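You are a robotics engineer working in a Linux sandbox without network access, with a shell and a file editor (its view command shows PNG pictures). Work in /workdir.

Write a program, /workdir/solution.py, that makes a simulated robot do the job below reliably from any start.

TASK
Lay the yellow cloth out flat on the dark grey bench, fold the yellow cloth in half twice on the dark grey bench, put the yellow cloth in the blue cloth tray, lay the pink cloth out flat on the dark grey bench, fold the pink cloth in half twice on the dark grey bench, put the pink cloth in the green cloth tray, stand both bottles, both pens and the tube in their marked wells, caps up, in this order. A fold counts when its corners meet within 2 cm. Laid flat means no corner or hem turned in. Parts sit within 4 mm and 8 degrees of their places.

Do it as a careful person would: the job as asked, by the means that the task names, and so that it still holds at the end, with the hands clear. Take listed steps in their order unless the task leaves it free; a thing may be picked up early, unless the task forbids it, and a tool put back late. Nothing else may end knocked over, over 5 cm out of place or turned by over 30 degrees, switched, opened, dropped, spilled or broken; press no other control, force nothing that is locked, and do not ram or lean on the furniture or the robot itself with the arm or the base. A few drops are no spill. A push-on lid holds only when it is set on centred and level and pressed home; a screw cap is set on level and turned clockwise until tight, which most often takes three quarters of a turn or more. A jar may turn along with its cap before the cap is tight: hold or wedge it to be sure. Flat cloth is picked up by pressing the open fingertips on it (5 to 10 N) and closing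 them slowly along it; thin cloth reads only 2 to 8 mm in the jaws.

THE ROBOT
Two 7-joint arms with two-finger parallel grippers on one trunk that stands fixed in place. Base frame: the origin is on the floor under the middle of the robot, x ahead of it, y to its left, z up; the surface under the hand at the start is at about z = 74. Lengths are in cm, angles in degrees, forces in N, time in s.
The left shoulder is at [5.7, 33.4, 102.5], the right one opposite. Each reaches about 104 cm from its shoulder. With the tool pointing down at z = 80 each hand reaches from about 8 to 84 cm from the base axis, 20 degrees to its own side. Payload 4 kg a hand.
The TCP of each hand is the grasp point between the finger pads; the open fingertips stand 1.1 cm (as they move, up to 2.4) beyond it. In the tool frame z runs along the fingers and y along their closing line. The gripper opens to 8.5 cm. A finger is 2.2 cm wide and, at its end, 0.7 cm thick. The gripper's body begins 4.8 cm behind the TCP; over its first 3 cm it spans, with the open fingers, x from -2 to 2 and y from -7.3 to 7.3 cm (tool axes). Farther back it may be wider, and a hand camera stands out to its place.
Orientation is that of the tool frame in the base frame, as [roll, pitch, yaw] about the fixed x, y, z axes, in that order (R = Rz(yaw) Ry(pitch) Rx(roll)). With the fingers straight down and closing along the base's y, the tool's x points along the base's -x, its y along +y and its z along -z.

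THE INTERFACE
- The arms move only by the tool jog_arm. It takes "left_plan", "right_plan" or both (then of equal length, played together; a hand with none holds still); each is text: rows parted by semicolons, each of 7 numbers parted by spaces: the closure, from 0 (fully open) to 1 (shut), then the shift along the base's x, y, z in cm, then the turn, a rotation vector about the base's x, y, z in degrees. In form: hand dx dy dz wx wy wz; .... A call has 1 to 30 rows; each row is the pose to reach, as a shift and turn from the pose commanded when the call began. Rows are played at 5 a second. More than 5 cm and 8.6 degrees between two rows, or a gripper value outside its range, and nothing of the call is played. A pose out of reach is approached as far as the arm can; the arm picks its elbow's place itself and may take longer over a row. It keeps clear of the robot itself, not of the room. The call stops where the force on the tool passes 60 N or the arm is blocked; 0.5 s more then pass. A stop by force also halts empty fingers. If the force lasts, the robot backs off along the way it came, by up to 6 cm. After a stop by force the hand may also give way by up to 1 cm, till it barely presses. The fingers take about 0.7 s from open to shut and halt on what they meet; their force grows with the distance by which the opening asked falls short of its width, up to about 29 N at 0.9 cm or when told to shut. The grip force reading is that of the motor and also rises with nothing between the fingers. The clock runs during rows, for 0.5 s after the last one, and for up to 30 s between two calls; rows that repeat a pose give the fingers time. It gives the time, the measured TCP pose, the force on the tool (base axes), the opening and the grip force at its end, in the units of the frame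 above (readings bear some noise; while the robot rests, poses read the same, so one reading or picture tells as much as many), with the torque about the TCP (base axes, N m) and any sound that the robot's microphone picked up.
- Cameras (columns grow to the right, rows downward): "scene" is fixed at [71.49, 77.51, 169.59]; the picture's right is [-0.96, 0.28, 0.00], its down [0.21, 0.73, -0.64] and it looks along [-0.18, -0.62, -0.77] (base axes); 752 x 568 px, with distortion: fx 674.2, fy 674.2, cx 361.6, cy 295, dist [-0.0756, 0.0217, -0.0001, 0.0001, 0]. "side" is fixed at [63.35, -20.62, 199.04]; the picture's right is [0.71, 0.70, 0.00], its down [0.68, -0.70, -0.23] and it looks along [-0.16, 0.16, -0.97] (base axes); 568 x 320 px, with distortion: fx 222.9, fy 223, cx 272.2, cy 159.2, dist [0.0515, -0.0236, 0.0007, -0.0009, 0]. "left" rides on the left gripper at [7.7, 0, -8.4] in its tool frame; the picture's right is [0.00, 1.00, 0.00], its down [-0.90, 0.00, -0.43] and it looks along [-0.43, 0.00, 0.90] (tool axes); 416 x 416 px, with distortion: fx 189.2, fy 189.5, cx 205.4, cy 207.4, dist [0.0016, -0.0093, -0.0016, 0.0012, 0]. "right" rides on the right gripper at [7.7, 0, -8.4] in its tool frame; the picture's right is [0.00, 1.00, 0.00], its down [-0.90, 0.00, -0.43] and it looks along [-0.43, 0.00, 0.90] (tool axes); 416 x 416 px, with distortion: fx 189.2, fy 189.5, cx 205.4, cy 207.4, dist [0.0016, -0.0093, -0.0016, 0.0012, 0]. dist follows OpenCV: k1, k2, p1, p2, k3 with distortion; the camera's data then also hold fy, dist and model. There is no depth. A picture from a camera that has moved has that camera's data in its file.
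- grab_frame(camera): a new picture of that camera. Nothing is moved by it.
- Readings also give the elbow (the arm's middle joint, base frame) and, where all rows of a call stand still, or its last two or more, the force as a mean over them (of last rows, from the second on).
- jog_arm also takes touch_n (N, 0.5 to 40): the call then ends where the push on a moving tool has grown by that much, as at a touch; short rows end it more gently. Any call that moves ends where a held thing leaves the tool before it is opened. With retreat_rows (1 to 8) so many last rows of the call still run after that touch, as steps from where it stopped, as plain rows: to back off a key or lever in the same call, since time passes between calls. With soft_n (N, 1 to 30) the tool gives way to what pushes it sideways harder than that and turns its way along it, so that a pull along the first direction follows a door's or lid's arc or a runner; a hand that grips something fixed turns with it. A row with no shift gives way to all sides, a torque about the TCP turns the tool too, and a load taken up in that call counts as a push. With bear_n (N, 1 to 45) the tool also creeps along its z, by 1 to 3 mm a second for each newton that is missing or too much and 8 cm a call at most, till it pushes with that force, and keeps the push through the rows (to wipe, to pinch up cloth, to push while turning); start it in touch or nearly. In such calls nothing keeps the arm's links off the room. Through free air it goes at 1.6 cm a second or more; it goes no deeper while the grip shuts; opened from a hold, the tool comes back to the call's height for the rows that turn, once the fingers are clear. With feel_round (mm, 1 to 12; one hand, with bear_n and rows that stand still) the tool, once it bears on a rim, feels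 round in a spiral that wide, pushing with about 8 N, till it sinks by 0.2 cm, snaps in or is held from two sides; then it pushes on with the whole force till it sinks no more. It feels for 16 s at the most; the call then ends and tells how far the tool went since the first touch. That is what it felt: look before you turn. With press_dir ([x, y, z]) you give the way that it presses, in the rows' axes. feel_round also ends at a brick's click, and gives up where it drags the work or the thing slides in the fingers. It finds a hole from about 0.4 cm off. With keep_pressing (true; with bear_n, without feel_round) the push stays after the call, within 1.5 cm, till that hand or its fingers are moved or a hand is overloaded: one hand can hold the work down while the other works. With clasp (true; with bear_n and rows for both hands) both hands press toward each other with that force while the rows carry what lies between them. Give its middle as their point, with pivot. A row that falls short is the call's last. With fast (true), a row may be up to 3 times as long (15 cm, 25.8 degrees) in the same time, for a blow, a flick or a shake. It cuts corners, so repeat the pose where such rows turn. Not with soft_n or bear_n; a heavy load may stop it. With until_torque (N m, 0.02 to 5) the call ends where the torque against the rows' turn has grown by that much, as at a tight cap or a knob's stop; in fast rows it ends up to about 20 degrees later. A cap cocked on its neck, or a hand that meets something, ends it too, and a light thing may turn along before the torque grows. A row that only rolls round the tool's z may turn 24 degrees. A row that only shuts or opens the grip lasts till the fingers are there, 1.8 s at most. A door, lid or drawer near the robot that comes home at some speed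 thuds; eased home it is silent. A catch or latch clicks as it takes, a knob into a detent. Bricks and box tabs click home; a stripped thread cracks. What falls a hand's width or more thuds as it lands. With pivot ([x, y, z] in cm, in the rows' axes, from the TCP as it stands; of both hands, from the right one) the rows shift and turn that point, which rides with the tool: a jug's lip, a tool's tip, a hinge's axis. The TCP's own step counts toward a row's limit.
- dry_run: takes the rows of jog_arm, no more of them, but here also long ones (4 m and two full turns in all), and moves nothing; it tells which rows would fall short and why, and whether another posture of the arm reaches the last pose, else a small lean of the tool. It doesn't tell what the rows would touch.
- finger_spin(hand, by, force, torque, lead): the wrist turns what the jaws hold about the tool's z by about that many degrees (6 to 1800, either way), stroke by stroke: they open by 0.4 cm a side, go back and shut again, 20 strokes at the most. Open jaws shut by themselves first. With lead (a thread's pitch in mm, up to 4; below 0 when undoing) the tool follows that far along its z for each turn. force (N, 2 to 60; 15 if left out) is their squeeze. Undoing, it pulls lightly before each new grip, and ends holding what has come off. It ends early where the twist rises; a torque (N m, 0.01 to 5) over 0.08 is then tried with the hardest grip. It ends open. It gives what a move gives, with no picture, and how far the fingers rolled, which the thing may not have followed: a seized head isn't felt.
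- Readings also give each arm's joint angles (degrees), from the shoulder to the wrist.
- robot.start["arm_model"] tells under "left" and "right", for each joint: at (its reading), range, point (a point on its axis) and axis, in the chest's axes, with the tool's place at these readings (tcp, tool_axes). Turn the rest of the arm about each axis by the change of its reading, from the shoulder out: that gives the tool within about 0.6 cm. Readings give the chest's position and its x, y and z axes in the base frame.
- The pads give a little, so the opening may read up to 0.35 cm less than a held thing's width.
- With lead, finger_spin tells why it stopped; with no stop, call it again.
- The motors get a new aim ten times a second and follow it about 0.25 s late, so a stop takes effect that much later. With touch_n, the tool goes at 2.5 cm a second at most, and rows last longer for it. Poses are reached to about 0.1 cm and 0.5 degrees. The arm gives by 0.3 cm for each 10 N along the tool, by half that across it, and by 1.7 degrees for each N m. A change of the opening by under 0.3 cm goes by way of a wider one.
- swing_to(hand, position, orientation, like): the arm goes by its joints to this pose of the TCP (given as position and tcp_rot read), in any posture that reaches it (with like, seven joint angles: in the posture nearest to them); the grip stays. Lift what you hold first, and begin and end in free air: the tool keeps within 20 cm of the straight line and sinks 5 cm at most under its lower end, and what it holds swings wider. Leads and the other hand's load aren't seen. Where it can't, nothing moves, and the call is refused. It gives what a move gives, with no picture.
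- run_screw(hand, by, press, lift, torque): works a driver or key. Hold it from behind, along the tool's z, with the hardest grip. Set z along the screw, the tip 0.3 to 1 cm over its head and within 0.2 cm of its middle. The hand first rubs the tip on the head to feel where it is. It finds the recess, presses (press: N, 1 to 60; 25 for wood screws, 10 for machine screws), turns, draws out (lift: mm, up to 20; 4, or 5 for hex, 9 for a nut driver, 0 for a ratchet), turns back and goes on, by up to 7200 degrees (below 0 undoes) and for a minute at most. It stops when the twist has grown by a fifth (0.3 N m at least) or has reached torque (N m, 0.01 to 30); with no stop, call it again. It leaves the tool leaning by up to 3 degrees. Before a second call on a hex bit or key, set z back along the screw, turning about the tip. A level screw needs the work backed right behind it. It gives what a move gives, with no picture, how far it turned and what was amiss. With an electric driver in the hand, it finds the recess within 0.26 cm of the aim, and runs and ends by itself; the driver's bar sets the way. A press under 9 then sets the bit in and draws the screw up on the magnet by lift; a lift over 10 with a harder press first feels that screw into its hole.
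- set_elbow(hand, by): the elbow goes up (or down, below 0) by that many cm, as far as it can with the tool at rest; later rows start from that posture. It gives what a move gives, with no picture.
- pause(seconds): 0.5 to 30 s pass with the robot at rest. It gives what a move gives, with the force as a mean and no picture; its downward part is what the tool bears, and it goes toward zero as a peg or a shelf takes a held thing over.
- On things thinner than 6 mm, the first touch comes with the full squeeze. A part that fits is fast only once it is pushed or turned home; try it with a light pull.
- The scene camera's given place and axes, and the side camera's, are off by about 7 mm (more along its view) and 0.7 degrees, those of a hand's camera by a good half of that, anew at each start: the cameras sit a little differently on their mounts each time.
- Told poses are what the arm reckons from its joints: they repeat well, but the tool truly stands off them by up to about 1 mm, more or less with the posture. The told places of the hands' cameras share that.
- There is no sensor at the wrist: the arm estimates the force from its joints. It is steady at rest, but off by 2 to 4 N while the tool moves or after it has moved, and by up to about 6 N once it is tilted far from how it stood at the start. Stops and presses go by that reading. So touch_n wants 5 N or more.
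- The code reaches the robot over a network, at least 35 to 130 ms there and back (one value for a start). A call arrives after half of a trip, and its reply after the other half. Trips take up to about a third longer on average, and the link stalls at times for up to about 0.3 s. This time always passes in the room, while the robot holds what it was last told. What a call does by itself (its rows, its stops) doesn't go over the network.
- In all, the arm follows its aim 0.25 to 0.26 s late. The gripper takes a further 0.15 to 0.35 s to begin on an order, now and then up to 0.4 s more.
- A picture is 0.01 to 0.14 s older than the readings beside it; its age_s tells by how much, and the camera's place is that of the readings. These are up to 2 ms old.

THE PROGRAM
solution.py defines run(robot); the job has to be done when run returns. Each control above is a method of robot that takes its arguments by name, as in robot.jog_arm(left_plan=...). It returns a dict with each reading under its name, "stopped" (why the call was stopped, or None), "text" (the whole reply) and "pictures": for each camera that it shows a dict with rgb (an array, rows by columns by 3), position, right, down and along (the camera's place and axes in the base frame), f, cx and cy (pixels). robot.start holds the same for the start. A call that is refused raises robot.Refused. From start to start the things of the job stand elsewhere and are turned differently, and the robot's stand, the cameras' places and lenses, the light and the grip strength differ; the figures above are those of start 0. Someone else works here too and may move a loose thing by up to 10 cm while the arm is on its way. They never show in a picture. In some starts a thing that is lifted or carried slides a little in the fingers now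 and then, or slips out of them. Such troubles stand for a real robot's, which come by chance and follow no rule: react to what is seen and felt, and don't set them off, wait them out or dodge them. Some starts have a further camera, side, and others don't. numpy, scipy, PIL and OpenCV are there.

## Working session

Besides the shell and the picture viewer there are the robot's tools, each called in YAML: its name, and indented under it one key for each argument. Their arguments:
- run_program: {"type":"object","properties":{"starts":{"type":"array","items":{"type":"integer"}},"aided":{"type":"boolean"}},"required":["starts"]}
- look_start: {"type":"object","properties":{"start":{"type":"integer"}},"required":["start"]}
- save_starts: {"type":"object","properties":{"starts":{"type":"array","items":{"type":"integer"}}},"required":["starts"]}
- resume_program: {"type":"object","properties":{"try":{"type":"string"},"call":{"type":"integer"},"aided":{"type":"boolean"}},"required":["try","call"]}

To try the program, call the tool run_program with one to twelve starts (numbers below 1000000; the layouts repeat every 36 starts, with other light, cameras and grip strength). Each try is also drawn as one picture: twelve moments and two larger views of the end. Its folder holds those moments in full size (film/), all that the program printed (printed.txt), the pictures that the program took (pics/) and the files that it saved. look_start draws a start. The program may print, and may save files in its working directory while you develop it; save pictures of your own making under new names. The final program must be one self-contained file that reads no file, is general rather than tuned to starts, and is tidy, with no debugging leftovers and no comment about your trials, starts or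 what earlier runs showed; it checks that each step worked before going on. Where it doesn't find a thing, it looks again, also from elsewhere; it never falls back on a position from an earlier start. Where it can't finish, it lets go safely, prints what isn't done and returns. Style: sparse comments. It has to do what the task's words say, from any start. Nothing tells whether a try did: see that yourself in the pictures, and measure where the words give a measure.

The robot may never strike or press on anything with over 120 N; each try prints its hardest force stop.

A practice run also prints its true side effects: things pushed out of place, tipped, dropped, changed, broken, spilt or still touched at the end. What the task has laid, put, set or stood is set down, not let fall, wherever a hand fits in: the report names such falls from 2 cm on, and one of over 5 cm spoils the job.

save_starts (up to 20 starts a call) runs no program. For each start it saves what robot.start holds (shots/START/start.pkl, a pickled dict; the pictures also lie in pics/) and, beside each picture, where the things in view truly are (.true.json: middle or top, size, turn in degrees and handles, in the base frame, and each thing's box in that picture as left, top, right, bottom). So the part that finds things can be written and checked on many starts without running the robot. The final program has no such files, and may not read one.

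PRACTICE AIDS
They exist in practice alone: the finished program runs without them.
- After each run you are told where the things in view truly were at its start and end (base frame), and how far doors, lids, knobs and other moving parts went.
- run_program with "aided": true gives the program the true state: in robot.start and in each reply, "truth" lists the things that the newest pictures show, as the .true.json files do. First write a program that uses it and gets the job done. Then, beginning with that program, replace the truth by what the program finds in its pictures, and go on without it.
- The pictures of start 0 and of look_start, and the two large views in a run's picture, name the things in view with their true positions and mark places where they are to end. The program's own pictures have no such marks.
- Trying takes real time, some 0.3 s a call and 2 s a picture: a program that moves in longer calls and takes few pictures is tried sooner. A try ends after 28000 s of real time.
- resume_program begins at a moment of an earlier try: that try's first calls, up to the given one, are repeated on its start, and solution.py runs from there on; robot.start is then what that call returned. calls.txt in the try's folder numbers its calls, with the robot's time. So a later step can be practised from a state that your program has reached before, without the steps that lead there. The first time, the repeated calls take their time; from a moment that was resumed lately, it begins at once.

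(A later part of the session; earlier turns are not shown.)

View /workdir/v/a.png

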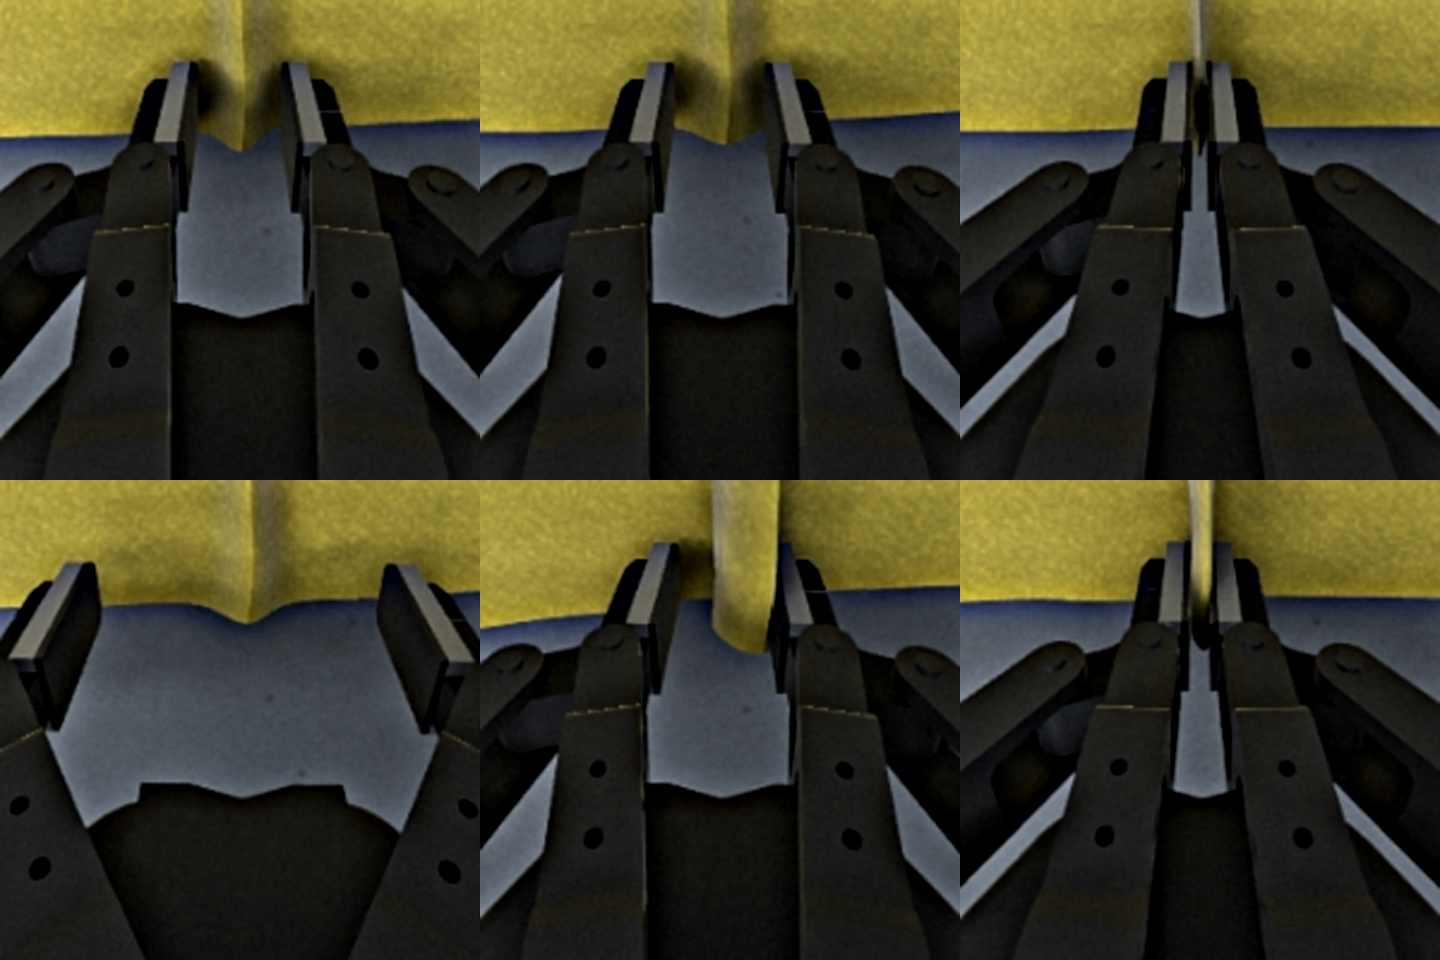

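```bash
cd /workdir && awk '/^#17[0-9] /,/^#262 /' runs/061_start120/log.txt | grep -v "grab" | cut -c1-210 | head -90
```

```text
#170 jog_ 9s t=421.0 l 40.6 -15.7 90.8 y179 l16,-0 F1,1,-3 w0.51/21 r 52.6 -15.7 90.9 y-182 l-16,0 F-1,2,0 w0.61/4   
RUNWAY 8.36 [34.0, -19.5] [0.0, -1.0] 28
#171 jog_ 13s t=424.2 l 28.1 2.3 89.5 y179 l16,28 F1,1,-1 w0.51/21 r 39.9 2.3 89.5 y-182 l-16,28 F1,1,1 w0.44/21   
SPY hanging 90.1 [[27.6, 4.5, 76.9], [27.7, 3.0, 76.6], [27.3, 2.9, 76.6], [27.0, 5.3, 78.3]]
#173 jog_ 17s t=428.5 l 28.1 -20.7 77.1 y179 l16,28 F2,4,4 w0.61/20 r 39.9 -20.6 77.0 y-182 l-16,28 F1,2,1 w0.44/20   
SPY landed 77.7 [[27.5, -9.0, 74.3], [27.6, -9.1, 74.1], [27.0, -9.5, 74.1], [27.0, -10.1, 74.6]]
#175 jog_ 5s t=430.3 l 28.1 -20.1 77.4 y179 l16,28 F0,1,-2 w2.03/0 r 40.0 -20.1 77.5 y-182 l-16,28 F-1,-1,0 w1.96/0   
#176 jog_ 2s t=431.1 l 28.1 -21.0 77.7 y179 l16,28 F1,-0,-2 w1.99/0 r 39.8 -20.9 77.6 y-182 l-16,28 F-0,1,-1 w1.96/0   
#177 jog_ 10s t=433.8 l 28.0 -22.4 77.3 y179 l17,28 F-1,2,-1 w0.72/4 r 39.9 -22.4 77.2 y-182 l-16,28 F0,-0,1 w0.76/0   stopped in row 5 (right hand): the held thing left the tool; the commanded pose is now the 
#178 jog_ 3s t=434.6 l 28.0 -22.4 77.3 y179 l17,28 F-0,1,-1 w0.72/5 r 39.9 -22.4 77.2 y-182 l-16,28 F0,0,1 w0.76/1   stopped in row 1 (right hand): the held thing left the tool; the commanded pose is now the me
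#179 jog_ 4s t=435.6 l 28.0 -22.4 77.3 y179 l17,28 F0,2,-1 w0.72/4 r 39.9 -22.4 77.2 y-182 l-16,28 F0,-0,0 w0.76/1   
#180 jog_ 4s t=436.9 l 28.1 -21.7 77.9 y179 l16,28 F0,-0,-3 w3.00/0 r 39.9 -21.6 77.8 y-181 l-16,29 F0,1,-1 w3.00/0   
#181 jog_ 4s t=438.3 l 28.1 -22.8 79.9 y179 l17,25 F1,2,-3 w3.00/0 r 39.9 -23.5 81.4 y-182 l-15,29 F0,1,-1 w3.00/0   
SHORT ['left hand out of reach, approached as far as the arm can: row 2 (row 2: the arm would meet the other arm; short by 1.8 cm and 3.0 degrees)'] [([74.0, 73.3, -20.6, 34.5, 39.2, 98.7, -86.0], [17.69, -5.49
#182 jog_ 1s t=439.3 l 28.1 -22.8 80.0 y178 l18,25 F-0,2,-1 w3.00/0 r 39.8 -23.5 81.3 y-182 l-16,29 F0,1,-0 w3.00/0   
SHORT ['left hand out of reach, approached as far as the arm can: row 2 (row 2: the arm would meet the other arm; short by 1.6 cm and 2.0 degrees)'] [([74.1, 73.2, -20.5, 34.5, 39.3, 98.7, -85.5], [17.61, -5.5,
#183 jog_ 1s t=440.4 l 28.1 -22.8 80.0 y178 l18,25 F0,2,-2 w3.00/0 r 40.0 -23.5 81.3 y-181 l-16,29 F0,0,-1 w3.00/0   
SHORT ['left hand out of reach, approached as far as the arm can: row 2 (row 2: the arm would meet the other arm; short by 1.6 cm and 2.0 degrees)'] [([73.9, 72.6, -20.5, 35.7, 39.2, 97.9, -86.0], [17.7, -5.4, 
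#184 jog_ 2s t=442.9 l 45.9 -4.2 107.1 y179 l-1,-0 F0,2,-2 w8.51/0 r 46.0 -29.2 107.1 y-182 l-0,0 F-1,0,-0 w8.51/0   
#187 jog_ 2s t=446.0 l 46.0 -4.2 107.0 y88 l-0,-0 F0,2,-1 w8.51/0   
HANGS? left
#189 jog_ 2s t=449.1 r 46.0 -29.2 107.0 y-91 l-0,-0 F-0,1,-0 w8.51/0   
HANGS? right
SEEN yellow area 198 notch 0.62 [14.0, 14.2, 13.8, 13.8] dent 0.24 une 0.07 CUT  TRUE 0.27 76.3 [0.1, 0.6, 1.1, 1.7] at [[27.1, -9.4, 74.3], [27.1, -9.5, 74.2], [26.6, -9.9, 74.1], [26.4, -10.9, 74.6]]
#191 jog_ 2s t=452.3 l 34.0 -3.7 107.0 y180 l0,0 F-1,3,-0 w8.51/0 r 33.9 -28.8 107.0 y-180 l0,0 F-1,0,-1 w8.51/0   
SEEN yellow area 196 notch 0.57 [14.0, 13.8, 13.8, 13.8] dent 0.23 une 0.04 whole  TRUE 0.27 76.3 [0.1, 0.6, 1.1, 1.7] at [[27.1, -9.4, 74.3], [27.1, -9.5, 74.2], [26.6, -9.9, 74.1], [26.4, -10.9, 74.6]]
ELBOW right [-29.5, -3.4, -34.8, 104.7, -2.2, 77.8, -5.2] [3.21, -32.1, 144.51]
#194 swin 1s t=454.3 r 34.0 -28.7 107.0 y-180 l0,0 F-1,0,-1 w8.51/0  {'hand': 'right', 'position': [33.94, -28.76, 107.05], 'orientation': [-179.80000000000032, -0.2999999999995233, -0.39999999999998787], 'like
JOINTS right [-20.8, -3.2, -27.0, 104.8, -1.7, 77.7, -6.0] [3.3, -32.6, 144.48]
#195 jog_ 2s t=457.1 r 55.1 -44.4 101.1 y-180 l-0,-0 F1,1,-1 w8.51/0   
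NOSE [34.29, -23.07] [0.07, -1.0] lacking 0.17
#197 jog_ 2s t=460.4 l 38.0 36.0 104.1 y150 l-0,0 F-0,2,-2 w8.51/0   
#198 jog_ 2s t=463.8 r 33.6 -12.3 87.0 y-180 l-0,-0 F1,-0,-1 w0.00/16   
#199 jog_ 1s t=464.8 r 33.6 -12.2 78.2 y-180 l-0,-0 F-0,1,-1 w0.00/16   
#200 jog_ 3s t=466.5 r 33.6 -12.2 76.8 y-180 l0,-0 F-2,-1,10 w0.00/16  {'bear_n': 8, 'press_dir': [0, 0, -1]} 
#201 jog_ 3s t=467.5 r 33.6 -10.6 76.8 y-180 l0,-0 F0,-3,10 w0.00/16  {'bear_n': 8, 'press_dir': [0, 0, -1]} 
#202 jog_ 3s t=469.0 r 33.6 -10.5 82.6 y-180 l0,0 F0,2,-1 w1.27/0   
#203 jog_ 2s t=471.6 r 55.1 -44.5 101.0 y-180 l-0,0 F0,0,1 w8.51/0   
#205 jog_ 2s t=474.9 l 33.9 -3.5 107.0 y150 l-0,-0 F-2,2,-0 w8.51/0 r 33.9 -28.6 107.0 y-180 l0,-0 F0,-1,-0 w8.51/0   
SEEN yellow area 195 notch 0.62 [14.0, 13.8, 13.8, 13.7] dent 0.21 une 0.05 whole  TRUE 0.28 76.3 [0.1, 0.6, 1.0, 1.6] at [[27.1, -7.8, 74.3], [27.1, -7.9, 74.2], [26.6, -8.3, 74.1], [26.4, -9.2, 74.6]]
ELBOW right [-15.3, -3.1, -22.4, 104.8, -1.2, 78.1, -6.5] [3.38, -32.9, 144.5]
#208 swin 1s t=476.3 r 33.9 -28.6 107.0 y-180 l0,-0 F0,-1,0 w8.51/0  {'hand': 'right', 'position': [33.86, -28.63, 107.01], 'orientation': [180.0, 0.0, 0.2000000000000003], 'like': [-10, 22, -45, 85, 15, 80, -3
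JOINTS right [-15.3, -3.1, -22.4, 104.8, -1.2, 78.1, -6.5] [3.38, -32.9, 144.5]
#209 jog_ 2s t=479.3 r 55.2 -44.5 101.0 y-180 l-0,-0 F1,1,-1 w8.51/0   
NOSE [34.3, -21.46] [0.07, -1.0] lacking -1.44
#211 jog_ 2s t=482.5 l 38.0 35.8 103.9 y150 l-0,-0 F0,3,1 w8.51/0   
#212 jog_ 2s t=485.4 r 34.4 -23.4 86.9 y-176 l-3,54 F1,-1,1 w3.25/0   
UNMOVED 0.0
#214 jog_ 1s t=487.3 r 34.4 -23.3 77.4 y-177 l-4,54 F0,1,1 w3.25/0   
#215 jog_ 3s t=489.1 r 34.3 -21.4 77.5 y-176 l-3,54 F1,-1,-1 w3.25/0   
#216 jog_ 4s t=491.3 r 34.3 -21.7 76.6 y-176 l-3,54 F0,-0,1 w0.55/0   
#217 jog_ 4s t=493.1 r 34.3 -21.7 76.6 y-176 l-3,54 F0,-0,2 w0.00/17   
#218 jog_ 3s t=494.7 r 34.3 -21.6 76.7 y-176 l-3,54 F0,2,2 w3.08/0   
#219 jog_ 1s t=496.6 r 34.3 -21.6 87.0 y-176 l-3,54 F-1,1,-1 w3.00/0   
#220 jog_ 2s t=498.8 r 55.2 -44.5 101.0 y-180 l-0,0 F-1,1,1 w8.51/0   
#222 jog_ 2s t=502.1 l 33.9 -1.9 107.0 y150 l-0,-0 F-1,2,-0 w8.51/0 r 33.8 -27.0 106.9 y-180 l0,-0 F0,1,-0 w8.51/0   
SEEN yellow area 193 notch 0.71 [13.9, 13.6, 13.5, 14.0] dent 0.18 une 0.05 whole  TRUE 0.27 76.3 [0.1, 0.6, 1.0, 1.6] at [[26.9, -6.8, 74.3], [26.9, -6.9, 74.2], [26.4, -7.3, 74.1], [26.2, -8.2, 74.6]]
ELBOW right [-6.5, -2.9, -17.4, 104.9, -0.7, 77.8, -10.6] [3.61, -33.31, 144.5]
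#225 swin 1s t=503.4 r 33.8 -27.0 106.9 y-180 l0,-0 F1,1,-0 w8.51/0  {'hand': 'right', 'position': [33.78, -27.04, 106.94], 'orientation': [179.79999999999936, -0.2000000000006364, 3.81666561775622e-14], 'like'
JOINTS right [-6.5, -2.9, -17.4, 104.9, -0.7, 77.8, -10.6] [3.61, -33.31, 144.5]
#226 jog_ 1s t=505.8 r 55.2 -44.5 100.9 y-180 l0,-0 F0,1,0 w8.51/0   
NOSE [34.22, -20.23] [0.08, -1.0] lacking -2.67
#228 jog_ 2s t=509.0 l 38.0 35.8 104.0 y150 l-0,-0 F-0,3,-1 w8.51/0   
#229 jog_ 1s t=511.4 r 34.3 -22.1 87.1 y-176 l-4,54 F2,-2,1 w3.25/0   
UNMOVED 0.0
#231 jog_ 1s t=513.1 r 34.4 -22.1 77.3 y-176 l-4,54 F1,0,1 w3.25/0   
#232 jog_ 3s t=514.8 r 34.2 -20.3 77.5 y-176 l-4,54 F1,-1,1 w3.25/0   
#233 jog_ 5s t=517.5 r 34.2 -20.3 76.6 y-175 l-4,54 F-1,-1,0 w0.61/0   
#234 jog_ 5s t=519.9 r 34.2 -20.4 76.7 y-175 l-4,54 F-0,-1,0 w0.00/17   
#235 jog_ 3s t=521.6 r 34.2 -20.3 76.7 y-175 l-4,54 F-0,0,2 w3.08/0   
#236 jog_ 1s t=522.8 r 34.2 -20.4 87.0 y-175 l-4,54 F1,1,-2 w3.00/0   
#237 jog_ 2s t=525.1 r 55.2 -44.5 100.9 y-180 l-0,0 F0,0,-2 w8.51/0   
#239 jog_ 2s t=528.5 l 33.7 -0.8 107.0 y150 l0,-0 F0,3,-2 w8.51/0 r 33.7 -25.9 107.0 y-180 l-0,-0 F-0,1,-0 w8.51/0   
SEEN yellow area 194 notch 0.59 [13.7, 13.8, 13.7, 13.8] dent 0.23 une 0.05 whole  TRUE 0.27 76.3 [0.2, 0.6, 1.1, 1.6] at [[26.6, -5.6, 74.3], [26.7, -5.7, 74.2], [26.2, -6.1, 74.1], [26.0, -7.1, 74.6]]
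ELBOW right [-9.0, -2.3, -22.0, 104.2, -0.7, 78.3, -12.7] [3.99, -33.3, 144.49]
#242 swin 1s t=529.6 r 33.7 -26.0 107.0 y-180 l-0,-0 F-1,0,-0 w8.51/0  {'hand': 'right', 'position': [33.71, -25.95, 107.0], 'orientation': [179.79999999999845, 0.20000000000156512, 0.09999999999999377], 'like'
JOINTS right [-9.0, -2.3, -22.0, 104.2, -0.7, 78.2, -12.7] [3.99, -33.3, 144.49]
#243 jog_ 2s t=532.0 r 55.1 -44.5 101.0 y-180 l-0,-0 F-1,1,0 w8.51/0   
NOSE [34.11, -18.99] [0.09, -1.0] lacking -3.91
#245 jog_ 2s t=535.5 l 38.0 35.9 103.9 y150 l0,0 F0,4,-0 w8.51/0   
#246 jog_ 2s t=537.9 r 38.4 -16.4 86.9 y-182 l0,-0 F1,0,-1 w6.04/0   
#247 jog_ 1s t=539.2 r 38.4 -16.4 79.0 y-182 l-0,0 F-1,0,-0 w6.04/0   
#248 jog_ 2s t=542.8 r 38.4 -16.4 79.1 y-182 l-0,0 F1,0,0 w0.00/17   
#249 jog_ 1s t=544.5 r 38.4 -16.4 82.6 y-182 l-0,0 F0,0,0 w0.00/17   
#250 jog_ 1s t=546.6 r 38.4 -16.5 77.8 y-182 l-0,0 F0,1,-2 w6.04/0   
#251 jog_ 5s t=550.4 r 38.3 -16.4 77.9 y-182 l-0,-0 F-1,1,-2 w0.00/17   
#252 jog_ 1s t=551.4 r 38.3 -16.5 81.4 y-182 l0,-0 F-1,-2,-1 w0.00/18   
#253 jog_ 3s t=554.4 r 38.5 -16.3 77.0 y-182 l-0,-0 F-1,-0,-1 w6.00/0   
#254 jog_ 11s t=559.0 r 38.4 -16.3 77.0 y-182 l0,-0 F1,0,2 w0.08/21   
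#255 jog_ 4s t=560.0 r 38.5 -16.4 80.4 y-182 l0,-0 F1,0,-1 w0.08/21   
```

```bash
cd /workdir && grep -n "CORNER\|^zone\|^SEEN.*FLAT" runs/061_start122/log.txt | cut -c1-230 | head -40;  awk '/^#54[0-9] /,/^#567 /' runs/061_start129/log.txt | grep -v "grab" | cut -c1-200 | head -40; sed -n 268,290p src/40_cloth.py
```

```text
12:zone [49.25, -16.4] 28.25
130:SEEN yellow area 760 notch 0.42 [27.2, 27.7, 27.6, 27.1] dent 0.38 une 0.03 whole FLAT TRUE 1.0 75.3 [26.6, 27.2, 27.4, 27.2] at [[60.3, -29.8, 74.1], [65.3, -3.7, 75.3], [38.8, 2.1, 74.1], [33.6, -24.8, 74.1]]
133:CORNER 2 [38.47, 1.97] size 0.31 true in 0.08 side 0.35 z 0.0
135:CORNER 3 [33.74, -24.95] size 0.22 true in -0.03 side 0.21 z 0.0
138:CORNER 1 [65.19, -3.42] size 0.93 true in 0.07 side 0.29 z 1.2
140:CORNER 0 [60.37, -30.04] size 0.41 true in 0.24 side -0.07 z 0.0
216:CORNER 1 [32.68, -3.45] size 0 true in -0.22 side -0.18 z 0.0
218:CORNER 0 [29.94, -29.96] size 1.25 true in 2.04 side -0.9 z 0.0
221:CORNER 2 [59.35, -5.37] size 0.56 true in -0.24 side 0.1 z 0.1
223:CORNER 3 [56.07, -32.42] size 1.3 true in 2.33 side 0.05 z 0.0
257:SEEN yellow area 746 notch 0.74 [26.9, 27.0, 27.2, 27.3] dent 0.48 une 0.04 whole FLAT TRUE 1.0 75.3 [27.1, 27.6, 26.7, 25.9] at [[60.5, -29.5, 74.6], [64.3, -2.7, 74.4], [36.9, 0.7, 74.1], [34.9, -25.9, 75.3]]
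260:CORNER 2 [36.77, 0.57] size 0.15 true in -0.02 side 0.18 z 0.0
262:CORNER 3 [34.19, -27.01] size 1.2 true in 1.25 side 0.42 z 1.2
265:CORNER 1 [63.85, -2.78] size 0.29 true in -0.41 side 0.22 z 0.3
267:CORNER 0 [61.1, -29.26] size 0.48 true in 0.19 side 0.62 z 0.5
304:CORNER 1 [34.72, -2.56] size 0 true in -0.29 side -0.31 z 0.0
306:CORNER 0 [29.76, -29.09] size 0 true in -0.11 side -0.06 z 0.2
309:CORNER 2 [61.21, -6.82] size 0.16 true in -0.37 side -0.01 z 0.0
311:CORNER 3 [56.42, -33.78] size 0.35 true in 0.11 side -0.17 z 0.0
333:SEEN yellow area 744 notch 1.47 [26.8, 27.1, 27.6, 27.1] dent 0.31 une 0.04 whole FLAT TRUE 0.99 74.8 [27.5, 26.8, 25.8, 25.3] at [[37.7, -0.3, 74.2], [65.0, -3.4, 74.1], [62.0, -30.0, 74.4], [36.6, -25.6, 74.1]]
342:CORNER 0 [37.69, -0.31] size 0.15 true in -0.0 side 0.02 z 0.1
344:CORNER 3 [34.78, -27.4] size 1.28 true in 2.55 side 0.29 z 0.0
347:CORNER 1 [64.63, -3.89] size 0.12 true in -0.6 side -0.17 z 0.0
349:CORNER 2 [61.48, -30.18] size 0.11 true in -0.17 side -0.52 z 0.3
386:SEEN yellow area 756 notch 0.85 [27.3, 27.2, 27.7, 27.2] dent 0.24 une 0.03 whole FLAT TRUE 1.0 75.3 [27.5, 27.8, 26.8, 27.1] at [[36.4, -2.2, 74.1], [36.4, -29.7, 74.4], [64.2, -29.9, 74.1], [63.5, -3.1, 75.3]]
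389:CORNER 0 [36.4, -2.4] size 0 true in -0.14 side 0.14 z 0.0
391:CORNER 1 [36.8, -29.93] size 0.09 true in -0.13 side 0.44 z 0.3
394:CORNER 3 [63.4, -2.6] size 0.99 true in 0.28 side 0.42 z 1.2
396:CORNER 2 [64.0, -29.69] size 0 true in -0.29 side 0.0 z 0.0
488:SEEN yellow area 744 notch 0.84 [27.2, 26.6, 27.7, 26.9] dent 0.55 une 0.04 whole FLAT TRUE 0.99 75.0 [27.4, 26.8, 27.3, 27.1] at [[60.3, 0.6, 74.1], [64.3, -26.5, 74.1], [37.8, -30.4, 74.1], [33.5, -3.4, 74.1]]
491:CORNER 3 [33.8, -3.18] size 0 true in -0.1 side -0.36 z 0.0
493:CORNER 2 [37.63, -30.03] size 0.47 true in -0.19 side -0.36 z 0.0
496:CORNER 0 [60.3, 0.61] size 0.65 true in 0.01 side 0.01 z 0.0
498:CORNER 1 [64.03, -26.47] size 0.16 true in -0.23 side -0.14 z 0.0
#540 jog_ 2s t=1141.3 l 62.8 25.0 94.0 y150 l-0,0 F0,-1,0 w8.48/0   
wells 2 block [69.52, 21.15, 275.91] mount [0.28, 0.25, -0.76, 0.04, 0.26, 0.44] misses [-0.0, 0.0, 0.0, -0.0]
TRUE block [[69.3, 21.0, 75.5], -84.0]
dry 10 left hand would fall short: row 10 (row 10: joint 5 at its end (1 is at the shoulder); short by 14.2 cm and 0.0 degrees; another posture of the arm reaches the last pose)
GRIP oil pen [6.0, 88.55, 30.0, 165.0, -60.0] tried 1
#544 jog_ 3s t=1145.0 l 34.3 16.2 83.8 y89 l0,30 F0,1,1 w4.00/0   
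LOOK oil pen [33.57, 17.21, 74.8] [-0.03, -1.0, 0.0] 0.58 [0.94, 0.62, 0.16] TRUE [[33.5, 17.2, 74.8], -2.0, 90]
#546 jog_ 2s t=1147.1 l 33.5 16.1 76.9 y89 l1,30 F-1,2,1 w4.00/0   
#547 jog_ 2s t=1149.2 l 33.5 16.2 76.9 y88 l1,30 F-1,2,0 w1.59/18   
#548 jog_ 3s t=1151.4 l 33.6 16.2 95.5 y89 l1,30 F-1,1,1 w1.59/18   
#549 jog_ 9s t=1156.7 l 65.2 18.3 87.8 y165 l58,-15 F1,-1,2 w1.59/18   
HOVER oil pen well [67.26, 17.8] expect z 86.75 TRUE [[67.2, 17.7, 86.7], 15.0, 1]
#551 jog_ 8s t=1161.5 l 65.3 18.4 81.8 y165 l58,-16 F-0,-1,2 w1.59/19  {'touch_n': 7} stopped in row 19 (left hand): the force on the tool changed by as much as was asked; the commanded pose now lies 
INSERT oil pen (0, 0) height 0.05
#552 jog_ 2s t=1163.1 l 65.3 18.4 81.8 y165 l58,-16 F0,-1,1 w2.81/0   
#553 jog_ 1s t=1164.2 l 65.2 18.4 90.2 y165 l58,-16 F-0,-2,0 w2.81/0   
#554 jog_ 5s t=1168.8 l 68.4 17.2 98.1 y150 l-0,-0 F-1,-0,1 w8.48/0   
STANDS oil pen [-0.71, -0.26, 0.94] 1.18 TRUE [[67.2, 17.9, 80.7], 0]
#556 jog_ 3s t=1171.4 l 67.3 16.4 98.0 y90 l0,-0 F-0,-1,1 w8.48/0   
STANDS oil pen [-0.84, -0.32, 0.96] 1.19 TRUE [[67.2, 17.9, 80.7], 0]
#558 jog_ 4s t=1175.6 l 67.8 18.2 98.0 y188 l0,0 F-1,0,1 w8.48/0   
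SHORT ['left hand out of reach, approached as far as the arm can: row 14 (row 14: joint 7 at its end (1 is at the shoulder); short by 0.1 cm and 3.0 degrees)'] [([34.3, 70.2, 106.0, 43.8, 93.1, -114.8
#559 jog_ 2s t=1176.4 l 67.7 18.1 98.0 y188 l0,0 F0,0,0 w8.48/0   
SHORT ['left hand out of reach, approached as far as the arm can: row 1 (row 1: joint 6, 7 at its end (1 is at the shoulder); short by 0.2 cm and 7.0 degrees)'] [([34.2, 71.3, 109.4, 43.9, 89.7, -116.
#560 jog_ 2s t=1177.6 l 71.1 24.2 97.8 y191 l2,-0 F-0,0,0 w8.48/0   
SHORT ['left hand out of reach, approached as far as the arm can: row 3 (row 3: joint 7 at its end (1 is at the shoulder); short by 0.2 cm and 4.0 degrees)'] [([26.8, 68.0, 98.0, 39.1, 97.8, -109.9, -
#561 jog_ 2s t=1179.2 l 71.0 24.1 102.0 y191 l6,-1 F-0,1,0 w8.48/0   
#562 swin 14s t=1192.2 l 42.0 26.0 105.9 y90 l0,0 F-0,0,1 w8.48/0  {'hand': 'left', 'position': [42.0, 26.0, 106.0], 'orientation': [179.99999999999997, 0.0, -90.00000000000003], 'like': [-10, 22, -45
JOINTS left [-21.0, 11.2, -38.7, 94.2, 7.4, 76.9, 71.2] [13.0, 36.4, 143.8]
#563 swin 3s t=1194.8 r 42.0 -26.0 106.0 y-90 l0,-0 F2,-2,1 w8.48/0  {'hand': 'right', 'position': [42.0, -26.0, 106.0], 'orientation': [-179.99999999999997, 0.0, 90.00000000000003], 'like': [-10, 22,
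JOINTS right [-22.2, 11.6, -40.5, 93.9, 7.9, 77.2, 70.7] [13.21, -36.7, 143.79]
#564 jog_ 5s t=1199.9 l 68.1 18.8 98.1 y230 l0,-0 F-1,1,0 w8.48/0   
#565 jog_ 1s t=1200.7 l 68.1 18.8 98.0 y230 l0,-0 F-1,1,0 w8.48/0   
STANDS oil pen [-0.29, -0.19, 0.96] 0.93 TRUE [[67.2, 17.9, 80.7], 0]
DONE the oil pen
#567 jog_ 2s t=1202.9 r 38.0 -36.1 104.0 y-150 l0,1 F2,-0,1 w8.48/0   
        if first:
            choices = [(np.array([x + 8 * sign, self.centre[1] + 1]), np.array([sign, 0.0])) for x in range(36, 60, 2) for sign in (1, -1)]
        else:
            choices = [(np.array([x, self.rim_beside(x) + 14.7]), np.array([0.0, -1.0])) for x in range(34, 64, 2)]
        best = math.inf, None
        for (end, way), lean in itertools.product(choices, (28, 21, 14, 7, 0)):
            cost = (28 - lean) / 7 + abs(end[0] - 7 * way[0] - goal_x) / 12
            swept = np.array([(*(end + d * way + part * offsets["left"]), BENCH + 1, 0.5) for d in range(landing[0][0] - 1, 3, 2)
                              for part in np.linspace(-1, 1, 13) * (1 + 2 / norm(offsets["left"]))])
            cost += 10 * max(0, 0.5 - gap(swept, self.obstacles)) + 3 * max(0, self.near_edge + 1 - swept[:, 0].min())
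            cost += 0.5 * max(0, 7 - gap(swept[:13] + [0, 0, 5, 0], self.obstacles))
            if cost < best[0]:
                ways = {h: [by_tip(q.but(lean=q.lean - lean * way, grip=1.0), end + offsets[h] + d * way, z) for d, z in landing]
                        for h, q in poses.items()}
                cost += max(0, 3 - min(clearances({h: ways[h][i] for h in HANDS})[1] for i in (0, -1)))
                if cost < best[0] and all(in_reach(h, q) and gap(q.spheres(), self.obstacles) > 0.5 for h in HANDS for q in ways[h]):
                    best = cost, (ways, way, lean)
                    self.chosen = cost, end, way, lean  #D
        if not best[1]:
            raise Trouble("there is no room for a fold")
        log("RUNWAY", *self.chosen)  #D
        return best[1]
```

```bash
cd /workdir && sed -n 141,152p runs/061_start122/log.txt | cut -c1-220; echo; sed -n 224,232p runs/061_start122/log.txt | cut -c1-220; echo;  sed -n 268,276p runs/061_start122/log.txt | cut -c1-220; for r in 053 054 056; do python3 dev/r2.py $r | grep -o "NOSE@[0-9]* [0-9!]*(q[0-9.]*)" | tr '\n' ';'; echo; done; for r in 054 056 060 061; do echo $r caught $(python3 dev/r2.py $r | grep -o "EAR caught" | wc -l) missed $(python3 dev/r2.py $r | grep -o "EAR missed" | wc -l) X $(python3 dev/r2.py $r | grep -o "[+-]X" | wc -l) F1 $(python3 dev/r2.py $r | grep -o "FOLD1" | wc -l) rounds $(python3 dev/r2.py $r | grep -o " >" | wc -l); done
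```

```text
ROUND stale 0 [([42.0, -0.5], True), ([37.9, -23.6], True)]
#105 jog_ 3s t=264.9 l 42.1 -0.4 87.0 y78 l0,-0 F0,0,0 w4.52/0 r 38.0 -23.7 87.0 y-99 l0,-0 F1,-0,1 w4.48/0   
#106 jog_ 2s t=266.3 l 41.9 -0.5 77.2 y78 l0,-0 F1,-0,2 w4.52/0 r 37.8 -23.5 77.1 y-99 l-0,0 F0,1,1 w4.48/0   
#107 jog_ 3s t=268.1 l 42.0 -0.5 76.3 y78 l0,-0 F0,1,8 w4.52/1 r 37.9 -23.6 76.3 y-99 l-0,0 F0,-0,10 w4.52/0  {'bear_n': 8, 'press_dir': [0, 0, -1]} 
#108 jog_ 37s t=279.9 l 42.1 -0.5 76.6 y78 l0,0 F-1,-1,7 w0.24/30 r 37.9 -23.5 76.6 y-99 l0,0 F0,0,8 w0.24/30  {'bear_n': 8, 'press_dir': [0, 0, -1]} 
#109 jog_ 11s t=283.1 l 24.1 -4.7 103.2 y88 l0,-0 F1,0,1 w0.24/29 r 24.2 -28.2 103.2 y-88 l-0,0 F0,0,0 w0.24/30   
#110 jog_ 3s t=284.5 l 24.1 -4.3 103.2 y88 l0,-0 F-0,-3,2 w0.24/30 r 24.3 -28.6 103.3 y-88 l-0,0 F0,3,0 w0.24/30  {'touch_n': 5} stopped in row 3 (right hand): the force on the tool changed by as much as was asked; the c
LAY whole True way 1.0 span 23.39 taut 24.26 flip True
#111 jog_ 12s t=288.8 l 56.2 -4.5 78.9 y89 l0,0 F0,-1,1 w0.24/30 r 56.2 -28.3 79.0 y-88 l0,-0 F0,1,1 w0.24/29   
#112 jog_ 5s t=290.6 l 56.2 -4.5 79.0 y89 l0,0 F-0,-0,1 w3.04/0 r 56.2 -28.3 79.0 y-88 l0,-0 F0,1,1 w3.04/0   
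#113 jog_ 2s t=291.9 l 56.2 -4.5 87.0 y89 l0,0 F-0,0,-1 w3.04/0 r 56.2 -28.3 87.0 y-88 l0,-0 F0,1,-0 w3.04/0   
#114 jog_ 2s t=294.2 l 49.4 -3.9 106.9 y89 l0,-0 F0,-1,0 w8.53/0 r 49.2 -28.9 106.9 y-88 l-0,-0 F-0,0,1 w8.53/0   

ROUND stale 1 [([55.6, -6.7], True), ([52.4, -30.3], True)]
#172 jog_ 1s t=421.8 l 55.6 -6.6 86.9 y83 l-0,0 F1,0,0 w4.52/0 r 52.4 -30.3 87.0 y-98 l-0,0 F-1,1,1 w4.48/0   
#173 jog_ 1s t=423.0 l 55.6 -6.8 77.2 y83 l-0,0 F1,-0,0 w4.52/0 r 52.3 -30.3 77.1 y-98 l-0,-0 F-1,0,1 w4.48/0   
#174 jog_ 3s t=424.8 l 55.7 -6.8 76.3 y83 l-0,-0 F-0,1,8 w4.56/1 r 52.4 -30.3 76.4 y-98 l0,-0 F-0,1,6 w4.48/0  {'bear_n': 8, 'press_dir': [0, 0, -1]} 
#175 jog_ 31s t=438.2 l 55.7 -6.8 76.6 y83 l0,-0 F-0,-1,8 w0.28/16 r 52.5 -30.2 76.7 y-98 l0,0 F1,0,7 w0.24/30  {'bear_n': 8, 'press_dir': [0, 0, -1]} 
#176 jog_ 11s t=441.6 l 70.2 -4.5 103.1 y91 l19,-11 F-1,0,0 w0.24/15 r 70.1 -28.2 103.0 y-90 l4,0 F-0,1,0 w0.24/29   
#177 jog_ 4s t=443.0 l 70.0 -4.0 103.0 y91 l19,-11 F-1,-3,1 w0.24/15 r 70.1 -28.7 103.1 y-90 l4,1 F0,2,0 w0.24/29  {'touch_n': 5} stopped in row 2 (left hand): the force on the tool changed by as much as was asked; the c
LAY whole True way -1.0 span 23.63 taut 24.66 flip True
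#178 jog_ 11s t=446.5 l 38.4 -4.3 79.0 y92 l0,-0 F-0,-1,2 w0.24/15 r 38.2 -28.5 79.0 y-90 l1,-0 F0,2,2 w0.24/30   

ROUND stale 0 [([40.4, -1.3], True), ([38.5, -24.6], True)]
#206 jog_ 2s t=513.7 l 40.5 -1.2 87.0 y87 l0,0 F-0,-1,0 w4.56/0 r 38.5 -24.5 87.0 y-93 l-0,-0 F1,0,1 w4.48/0   
#207 jog_ 1s t=514.9 l 40.5 -1.3 77.1 y87 l0,-0 F0,-2,1 w4.56/0 r 38.6 -24.7 77.1 y-93 l-0,-0 F-1,-1,1 w4.48/0   
#208 jog_ 3s t=516.8 l 40.5 -1.3 76.3 y87 l0,-0 F-0,2,7 w4.61/2 r 38.5 -24.7 76.3 y-93 l0,-0 F0,1,6 w4.52/0  {'bear_n': 8, 'press_dir': [0, 0, -1]} 
#209 jog_ 33s t=529.8 l 40.5 -1.4 76.6 y87 l0,-0 F0,-0,7 w0.24/30 r 38.5 -24.6 76.6 y-92 l-0,-0 F-2,-0,8 w0.28/16  {'bear_n': 8, 'press_dir': [0, 0, -1]} 
#210 jog_ 12s t=533.8 l 24.2 -4.6 103.2 y91 l0,0 F-1,-0,1 w0.24/30 r 24.2 -28.2 103.2 y-88 l-0,-0 F-0,1,-0 w0.28/15   
#211 jog_ 3s t=535.0 l 24.2 -4.5 103.2 y91 l0,-0 F-0,-2,1 w0.24/30 r 24.3 -28.4 103.3 y-88 l-0,-0 F0,4,0 w0.28/15  {'touch_n': 5} stopped in row 3 (left hand): the force on the tool changed by as much as was asked; the c
LAY whole True way 1.0 span 23.3 taut 23.95 flip True
#212 jog_ 10s t=538.4 l 56.3 -4.6 78.9 y92 l-0,0 F0,-0,1 w0.24/30 r 56.2 -28.2 78.9 y-88 l-0,-0 F-0,1,0 w0.28/15   
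NOSE@128 187(q1.3);NOSE@123 183(q0.9);NOSE@367 182(q0.9);NOSE@154 182(q0.6);NOSE@122 182(q1.3);NOSE@395 178(q0.6);NOSE@144 175(q0.9);NOSE@288 172(q0.5);NOSE@220 180(q0.8);NOSE@340 174(q0.5);
NOSE@168 188(q0.9);NOSE@407 185(q0.9);NOSE@288 182(q0.8);NOSE@427 175(q4.1);NOSE@121 175!(q1.3);NOSE@134 179(q0.6);NOSE@135 177(q0.3);NOSE@343 181(q0.7);NOSE@338 183(q0.6);NOSE@318 178!(q1.1);NOSE@254 181(q0.9);NOSE@552 176(q1.1);NOSE@333 178(q0.7);NOSE@210 63!(q1.2);NOSE@223 180(q0.7);NOSE@345 177(q1.1);
NOSE@464 180(q1.1);NOSE@235 187(q1.3);NOSE@381 185(q1.2);NOSE@559 187(q1.2);NOSE@129 189(q0.9);NOSE@248 180(q0.9);NOSE@99 180(q0.9);NOSE@404 183(q1.4);NOSE@601 176!(q3.0);
054 caught 10 missed 4 X 7 F1 33 rounds 190
056 caught 19 missed 6 X 10 F1 43 rounds 225
060 caught 6 missed 6 X 8 F1 27 rounds 150
061 caught 6 missed 4 X 12 F1 27 rounds 173
```

```bash
cd /workdir && cat src/10_core.py
```

```text
"""Flattens and folds two cloths, lays them in their trays and stands the cleaning kit in its block."""
import itertools
import math
from collections import Counter, namedtuple
from contextlib import suppress
from functools import cached_property, partial

import cv2
import numpy as np
from scipy.optimize import least_squares, minimize
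from scipy.spatial.transform import Rotation
import time, pickle  #D
T0, LIMIT = time.time(), 58  #D
class TimeUp(Exception): pass  #D
LOG = open("log.txt", "w", buffering=1)  #D
def log(*a): print(*[np.round(x, 2).tolist() if isinstance(x, (np.ndarray, float)) else x for x in a], file=LOG)  #D

BENCH = 74.0
HANDS = ("left", "right")
SIDE = {"left": 1, "right": -1}
OTHER = {"left": "right", "right": "left"}
SHOULDER = {"left": np.array([5.7, 33.4, 102.5]), "right": np.array([5.7, -33.4, 102.5])}
UPPER_ARM, FOREARM, WRIST = 42.08, 31.45, 30.95
NEAR, REACH = 25.5, 70.5
JAW = 8.5
UP = np.array([0.0, 0.0, 1.0])


class Trouble(Exception):
    """A step that could not be done."""


def unit(v):
    v = np.asarray(v, float)
    return v / max(np.linalg.norm(v), 1e-9)


def norm(v):
    return float(np.linalg.norm(v))


def heading(angle):
    return np.array([math.cos(math.radians(angle)), math.sin(math.radians(angle))])


def bearing(v):
    return math.degrees(math.atan2(v[1], v[0]))


def across(v):
    return np.array([-v[1], v[0]])


def at(xy, z):
    return np.array([xy[0], xy[1], z], float)


def wrap(angle, near=0.0, period=360.0):
    return (angle - near + period / 2) % period - period / 2 + near


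def closure(width):
    return float(np.clip(1 - width / JAW, 0, 1))


# ---------------------------------------------------------------- motion

class Pose(namedtuple("Pose", "p yaw lean grip")):
    """TCP place; yaw 0 has the camera toward the robot; lean is where the fingers point, in degrees from down."""

    @property
    def axes(self):
        tilt = Rotation.from_rotvec([self.lean[1], -self.lean[0], 0], degrees=True)
        return (tilt * Rotation.from_euler("z", self.yaw, degrees=True)).as_matrix() @ np.diag([-1.0, 1.0, -1.0])

    @property
    def wrist(self):
        return self.p - WRIST * self.axes[:, 2]

    def spheres(self):
        """Rough shape of the fingers, the gap between them, the hand and the wrist: middles and radii."""
        half = JAW * (1 - self.grip) / 2
        finger = [(0.55, half + 0.4, 1.2, 0.75), (-0.55, half + 0.4, 1.2, 0.75), (0, half / 2.5, 1.2, 0.75),
                  (0, half + 0.7, -0.8, 1.2), (0, half + 1.3, -3.4, 1.6), (0, 2.8 + half * 0.55, -6.8, 2.2)]
        shape = np.array([(x, side * y, z, r) for x, y, z, r in finger for side in (1, -1)] + [
            (0, 0, -6.8, 2.2), (0, 0, -10.5, 4.2), (7.7, 0, -9.7, 2.8), (5, 0, -14, 2), (-4.5, 0, -15, 2.6), (0, 0, -17, 4.8),
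            (0, 0, -23, 6.3), (0, 0, -30, 7)])
        return np.column_stack([self.p + shape[:, :3] @ self.axes.T, shape[:, 3]])

    def but(self, **changes):
        return self._replace(**{k: np.array(v, float) if k in ("p", "lean") else v for k, v in changes.items()})

    def shifted(self, by):
        return self.but(p=self.p + by)

    def close_to(self, other):
        return norm(self.p - other.p) < 1 and norm(self.axes - other.axes) < 0.15

    def toward(self, other, part):
        return Pose(*(a + part * (b - a) for a, b in zip(self, other)))


def pose(p, yaw, lean=(0, 0), grip=0.0):
    return Pose(np.array(p, float), float(yaw), np.array(lean, float), grip)


def pose_from(hand, p, axes, grip):
    z = axes[:, 2]
    lean = unit(z[:2]) * math.degrees(math.acos(np.clip(-z[2], -1, 1)))
    upright = Rotation.from_rotvec([-lean[1], lean[0], 0], degrees=True).apply(axes[:, 0])
    return pose(p, wrap(bearing(-upright), 146 * SIDE[hand]), lean, grip)


def gap(first, second):
    """Least distance between two sets of spheres."""
    if not len(first) or not len(second):
        return math.inf
    return float((np.linalg.norm(first[:, None, :3] - second[:, :3], axis=-1) - first[:, 3:] - second[:, 3]).min())


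def arm(hand, q):
    """Spheres along the arm, with the elbow as high as it goes."""
    line = q.wrist - SHOULDER[hand]
    along = unit(line)
    part = min((UPPER_ARM ** 2 - FOREARM ** 2 + line @ line) / (2 * norm(line)), UPPER_ARM)
    elbow = SHOULDER[hand] + part * along + math.sqrt(UPPER_ARM ** 2 - part ** 2) * unit(UP - along[2] * along)
    middles = np.concatenate([np.linspace(SHOULDER[hand], elbow, 11), np.linspace(elbow, q.wrist, 11)[1:]])
    return np.column_stack([middles, np.interp(range(21), [7, 10, 13], [4.5, 7, 4.5])])


def clearances(poses):
    """The room between the two hands, and between the two arms."""
    return gap(*(poses[h].spheres() for h in HANDS)), gap(*(arm(h, poses[h]) for h in HANDS))


def in_reach(hand, q):
    return NEAR <= norm(q.wrist - SHOULDER[hand]) <= REACH


def reaching(hand, q):
    """The pose, leaned away from the shoulder or toward it as far as its place needs."""
    out = unit((q.p - SHOULDER[hand])[:2]) * (-1 if norm(q.wrist - SHOULDER[hand]) < NEAR else 1)
    for extra in range(0, 60, 2):
        leaned = q.but(lean=q.lean + extra * out)
        if in_reach(hand, leaned):
            break
    return leaned


def overlooking(hand, xy, height, yaw):
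    """The hand above a place or, if that is too far, nearer the shoulder and pointing at it."""
    out = unit(xy - SHOULDER[hand][:2])
    for lean in range(0, 60, 2):
        q = pose(at(xy - height * math.tan(math.radians(lean)) * out, BENCH + height), yaw, lean * out)
        if norm(q.wrist - SHOULDER[hand]) <= REACH:
            break
    return q


def resting(hand):
    return pose([38, 36 * SIDE[hand], BENCH + 30], 150 * SIDE[hand])


class Rig:
    """The two arms and their cameras."""

    def __init__(self, robot):
        self.robot = robot
        self.now = dict(robot.start)
        self.grip = {h: closure(self.width(h)) for h in HANDS}
        self.mount = {h: np.zeros(6) for h in HANDS}
        self.grey = dict.fromkeys(HANDS)
        self.truth = robot.start.get("truth")  #D
        self.calls = 0  #D

    def width(self, hand):
        return self.now[hand + "_gripper_width"]

    def force(self, hand):
        return np.array(self.now[hand + "_force"], float)

    def pose(self, hand):
        axes = Rotation.from_euler("xyz", self.now[hand + "_tcp_rot"], degrees=True).as_matrix()
        return pose_from(hand, self.now[hand + "_position"], axes, self.grip[hand])

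    def call(self, control, **arguments):
        t0 = time.time()  #D
        if t0 - T0 > LIMIT * 60: raise TimeUp  #D
        self.calls += 1  #D
        reply = getattr(self.robot, control)(**arguments)
        self.now.update(reply)
        self.truth = reply.get("truth") or self.truth  #D
        if control != "dry_run": log("#%d" % self.calls, control[:4], "%.0fs t=%.1f" % (time.time() - t0, self.now["clock"]), *[" ".join([h[0], *("%.1f" % v for v in self.pose(h).p), "y%.0f" % self.pose(h).yaw, "l%.0f,%.0f" % tuple(self.pose(h).lean), "F%.0f,%.0f,%.0f" % tuple(self.force(h)), "w%.2f/%.0f" % (self.width(h), self.now[h + "_grip_force"])]) for h in HANDS if h + "_plan" in arguments or h == arguments.get("hand")], arguments.get("camera", ""), {k: v for k, v in arguments.items() if k not in ("left_plan", "right_plan", "camera")} or "", (reply.get("stopped") or "")[:200])  #D
        return reply

    def look(self, hand):
        picture = self.call("grab_frame", camera=hand)["pictures"][hand]
        return View(picture, hand, self.mount[hand], self.grey[hand])

    def plan_text(self, hand, poses):
        start = self.pose(hand)
        turns = Rotation.from_matrix([q.axes @ start.axes.T for q in poses]).as_rotvec(degrees=True)
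        return "; ".join(" ".join("%.3f" % v for v in (q.grip, *(q.p - start.p), *turn)) for q, turn in zip(poses, turns))

    def play(self, rows, **options):
        """Runs each hand's poses as rows; tells why they were stopped, if they were."""
        for first in range(0, max(map(len, rows.values())), 30):
            part = {h: poses[first:first + 30] for h, poses in rows.items()}
            plans = {h + "_plan": self.plan_text(h, poses) for h, poses in part.items()}
            self.grip.update({h: poses[-1].grip for h, poses in part.items()})
            reply = self.call("jog_arm", **plans, **options)
            if reply["stopped"]:
                return reply["stopped"]
            if "out of reach" in reply["text"]: log("SHORT", [l[:200] for l in reply["text"].split("\n") if "out of reach" in l], [(self.now[h + "_joint angles"], self.now[h + "_elbow"]) for h in part])  #D
            if "out of reach" in reply["text"] and not all(self.pose(h).close_to(poses[-1]) for h, poses in part.items()):
                return "a pose is out of reach"
        return None

    def rows_for(self, ways, step, turn_step=7.8):
        ways = {h: w if isinstance(w, list) else [w] for h, w in ways.items()}
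        rows = {h: [] for h in ways}
        last = {h: self.pose(h) for h in ways}
        for i in range(max(map(len, ways.values()))):
            goal = {h: w[min(i, len(w) - 1)] for h, w in ways.items()}
            count = 1
            for h, q in goal.items():
                turn = abs(q.yaw - last[h].yaw) + 0.3 * norm(q.lean - last[h].lean), norm(q.lean - last[h].lean)
                count = max(count, math.ceil(norm(q.p - last[h].p) / step), math.ceil(math.hypot(*turn) / turn_step))
            for h, q in goal.items():
                rows[h] += [last[h].toward(q, (j + 1) / count) for j in range(count)]
            last = goal
        return rows

    def can_follow(self, hand, way):
        rows = self.rows_for({hand: way}, 40, 40)[hand]
        try:
            reply = self.call("dry_run", **{hand + "_plan": self.plan_text(hand, rows)})
        except self.robot.Refused as refusal:
            log("dry refused", str(refusal)[:150])  #D
            return False
        if any("fall short" in key for key in reply): log("dry", len(rows), reply["text"][:170])  #D
        return not any("fall short" in key for key in reply)

    def move(self, ways, step=4.5, hold=0, **options):
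        """Takes each hand through its waypoints, the hands in step with each other."""
        return self.play({h: r + r[-1:] * hold for h, r in self.rows_for(ways, step).items()}, **options)

    def withdraw(self, ways, step=2.5):
        """A move away from what was held, taken up again where it ends because that has left the fingers."""
        rows = self.rows_for(ways, step)
        hand = next(iter(rows))
        for _ in range(3):
            if not self.play(rows):
                return
            done = int(np.argmin([norm(q.p - self.pose(hand).p) for q in rows[hand]]))
            rows = {h: poses[done:] for h, poses in rows.items()}

    def swing(self, hand, q):
        """Goes to a pose in free air by the joints, there with the elbow up and outward; the arm stays if it finds no way."""
        orientation = Rotation.from_matrix(q.axes).as_euler("xyz", degrees=True).tolist()
        with suppress(self.robot.Refused):
            self.call("swing_to", hand=hand, position=q.p.tolist(), orientation=orientation, like=[-10, 22, -45, 85, 15, 80, 146 - SIDE[hand] * q.yaw])
        log("JOINTS", hand, self.now[hand + "_joint angles"], self.now[hand + "_elbow"])  #D

    def part_elbows(self):
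        """Elbows creep inward as the arms work, till they are in each other's way."""
        for h in HANDS:
            _, shoulder, twist, *_ = self.now[h + "_joint angles"]
            if shoulder < 0 or not -85 < twist < -12:
                log("ELBOW", h, self.now[h + "_joint angles"], self.now[h + "_elbow"])  #D
                self.swing(h, self.pose(h))

    def settle(self, hand):
        """Takes the arm to its own side, with the wrist in the middle of its range."""
        here = self.pose(hand)
        if here.p[2] < BENCH + 25:
            self.move({hand: reaching(hand, here.but(p=at(here.p, BENCH + 28)))})
        self.swing(hand, pose([42, 26 * SIDE[hand], BENCH + 32], 90 * SIDE[hand]))

    def travel(self, goals):
        """Goes through free air, round the other hand if it is in the way."""
        for h in goals:
            if abs(self.now[h + "_joint angles"][6] + SIDE[h] * self.pose(h).yaw - 146) > 150:
                self.settle(h)
        here = {h: self.pose(h) for h in HANDS}

        def route(spread, rise):
            ways = {}
            for h, goal in goals.items():
                top = max(here[h].p[2], goal.p[2], BENCH + rise) if rise else BENCH + 17
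                wide = [q.but(p=at(q.p[:2] + spread * unit((q.p - other.p)[:2]), max(q.p[2], top)))
                        for q, other in ((here[h], here[OTHER[h]]), (goal, goals.get(OTHER[h], here[OTHER[h]])))]
                ways[h] = [reaching(h, q) for q in wide] + [goal] if spread else [goal]
            return ways

        def clearance(ways):
            rows = self.rows_for(ways, 4.5)
            count = len(next(iter(rows.values())))
            return min(min(clearances({h: rows[h][i] if h in rows else here[h] for h in HANDS})) for i in range(count))

        routes = [route(spread, rise) for spread, rise in ((0, 0), (4, 0), (9, 0), (4, 17), (9, 17), (15, 17), (15, 30))]
        ways = next((r for r in routes if clearance(r) > 0.5), None) or max(routes, key=clearance)
        for retry in ((7, 0), None, (12, 20), None):
            stopped = self.move(ways)
            if not stopped:
                return
            for h in () if retry else HANDS:
                self.settle(h)
            here = {h: self.pose(h) for h in HANDS}
            ways = route(*retry or (5, 0))
        raise Trouble(f"an arm could not get to its place: {stopped}")

    def thing(self, name):  #D
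        tr = self.truth.get("things", self.truth) if isinstance(self.truth, dict) else self.truth  #D
        return next((t for t in tr or [] if t["name"] == name and "centre" in t), None)  #D
```

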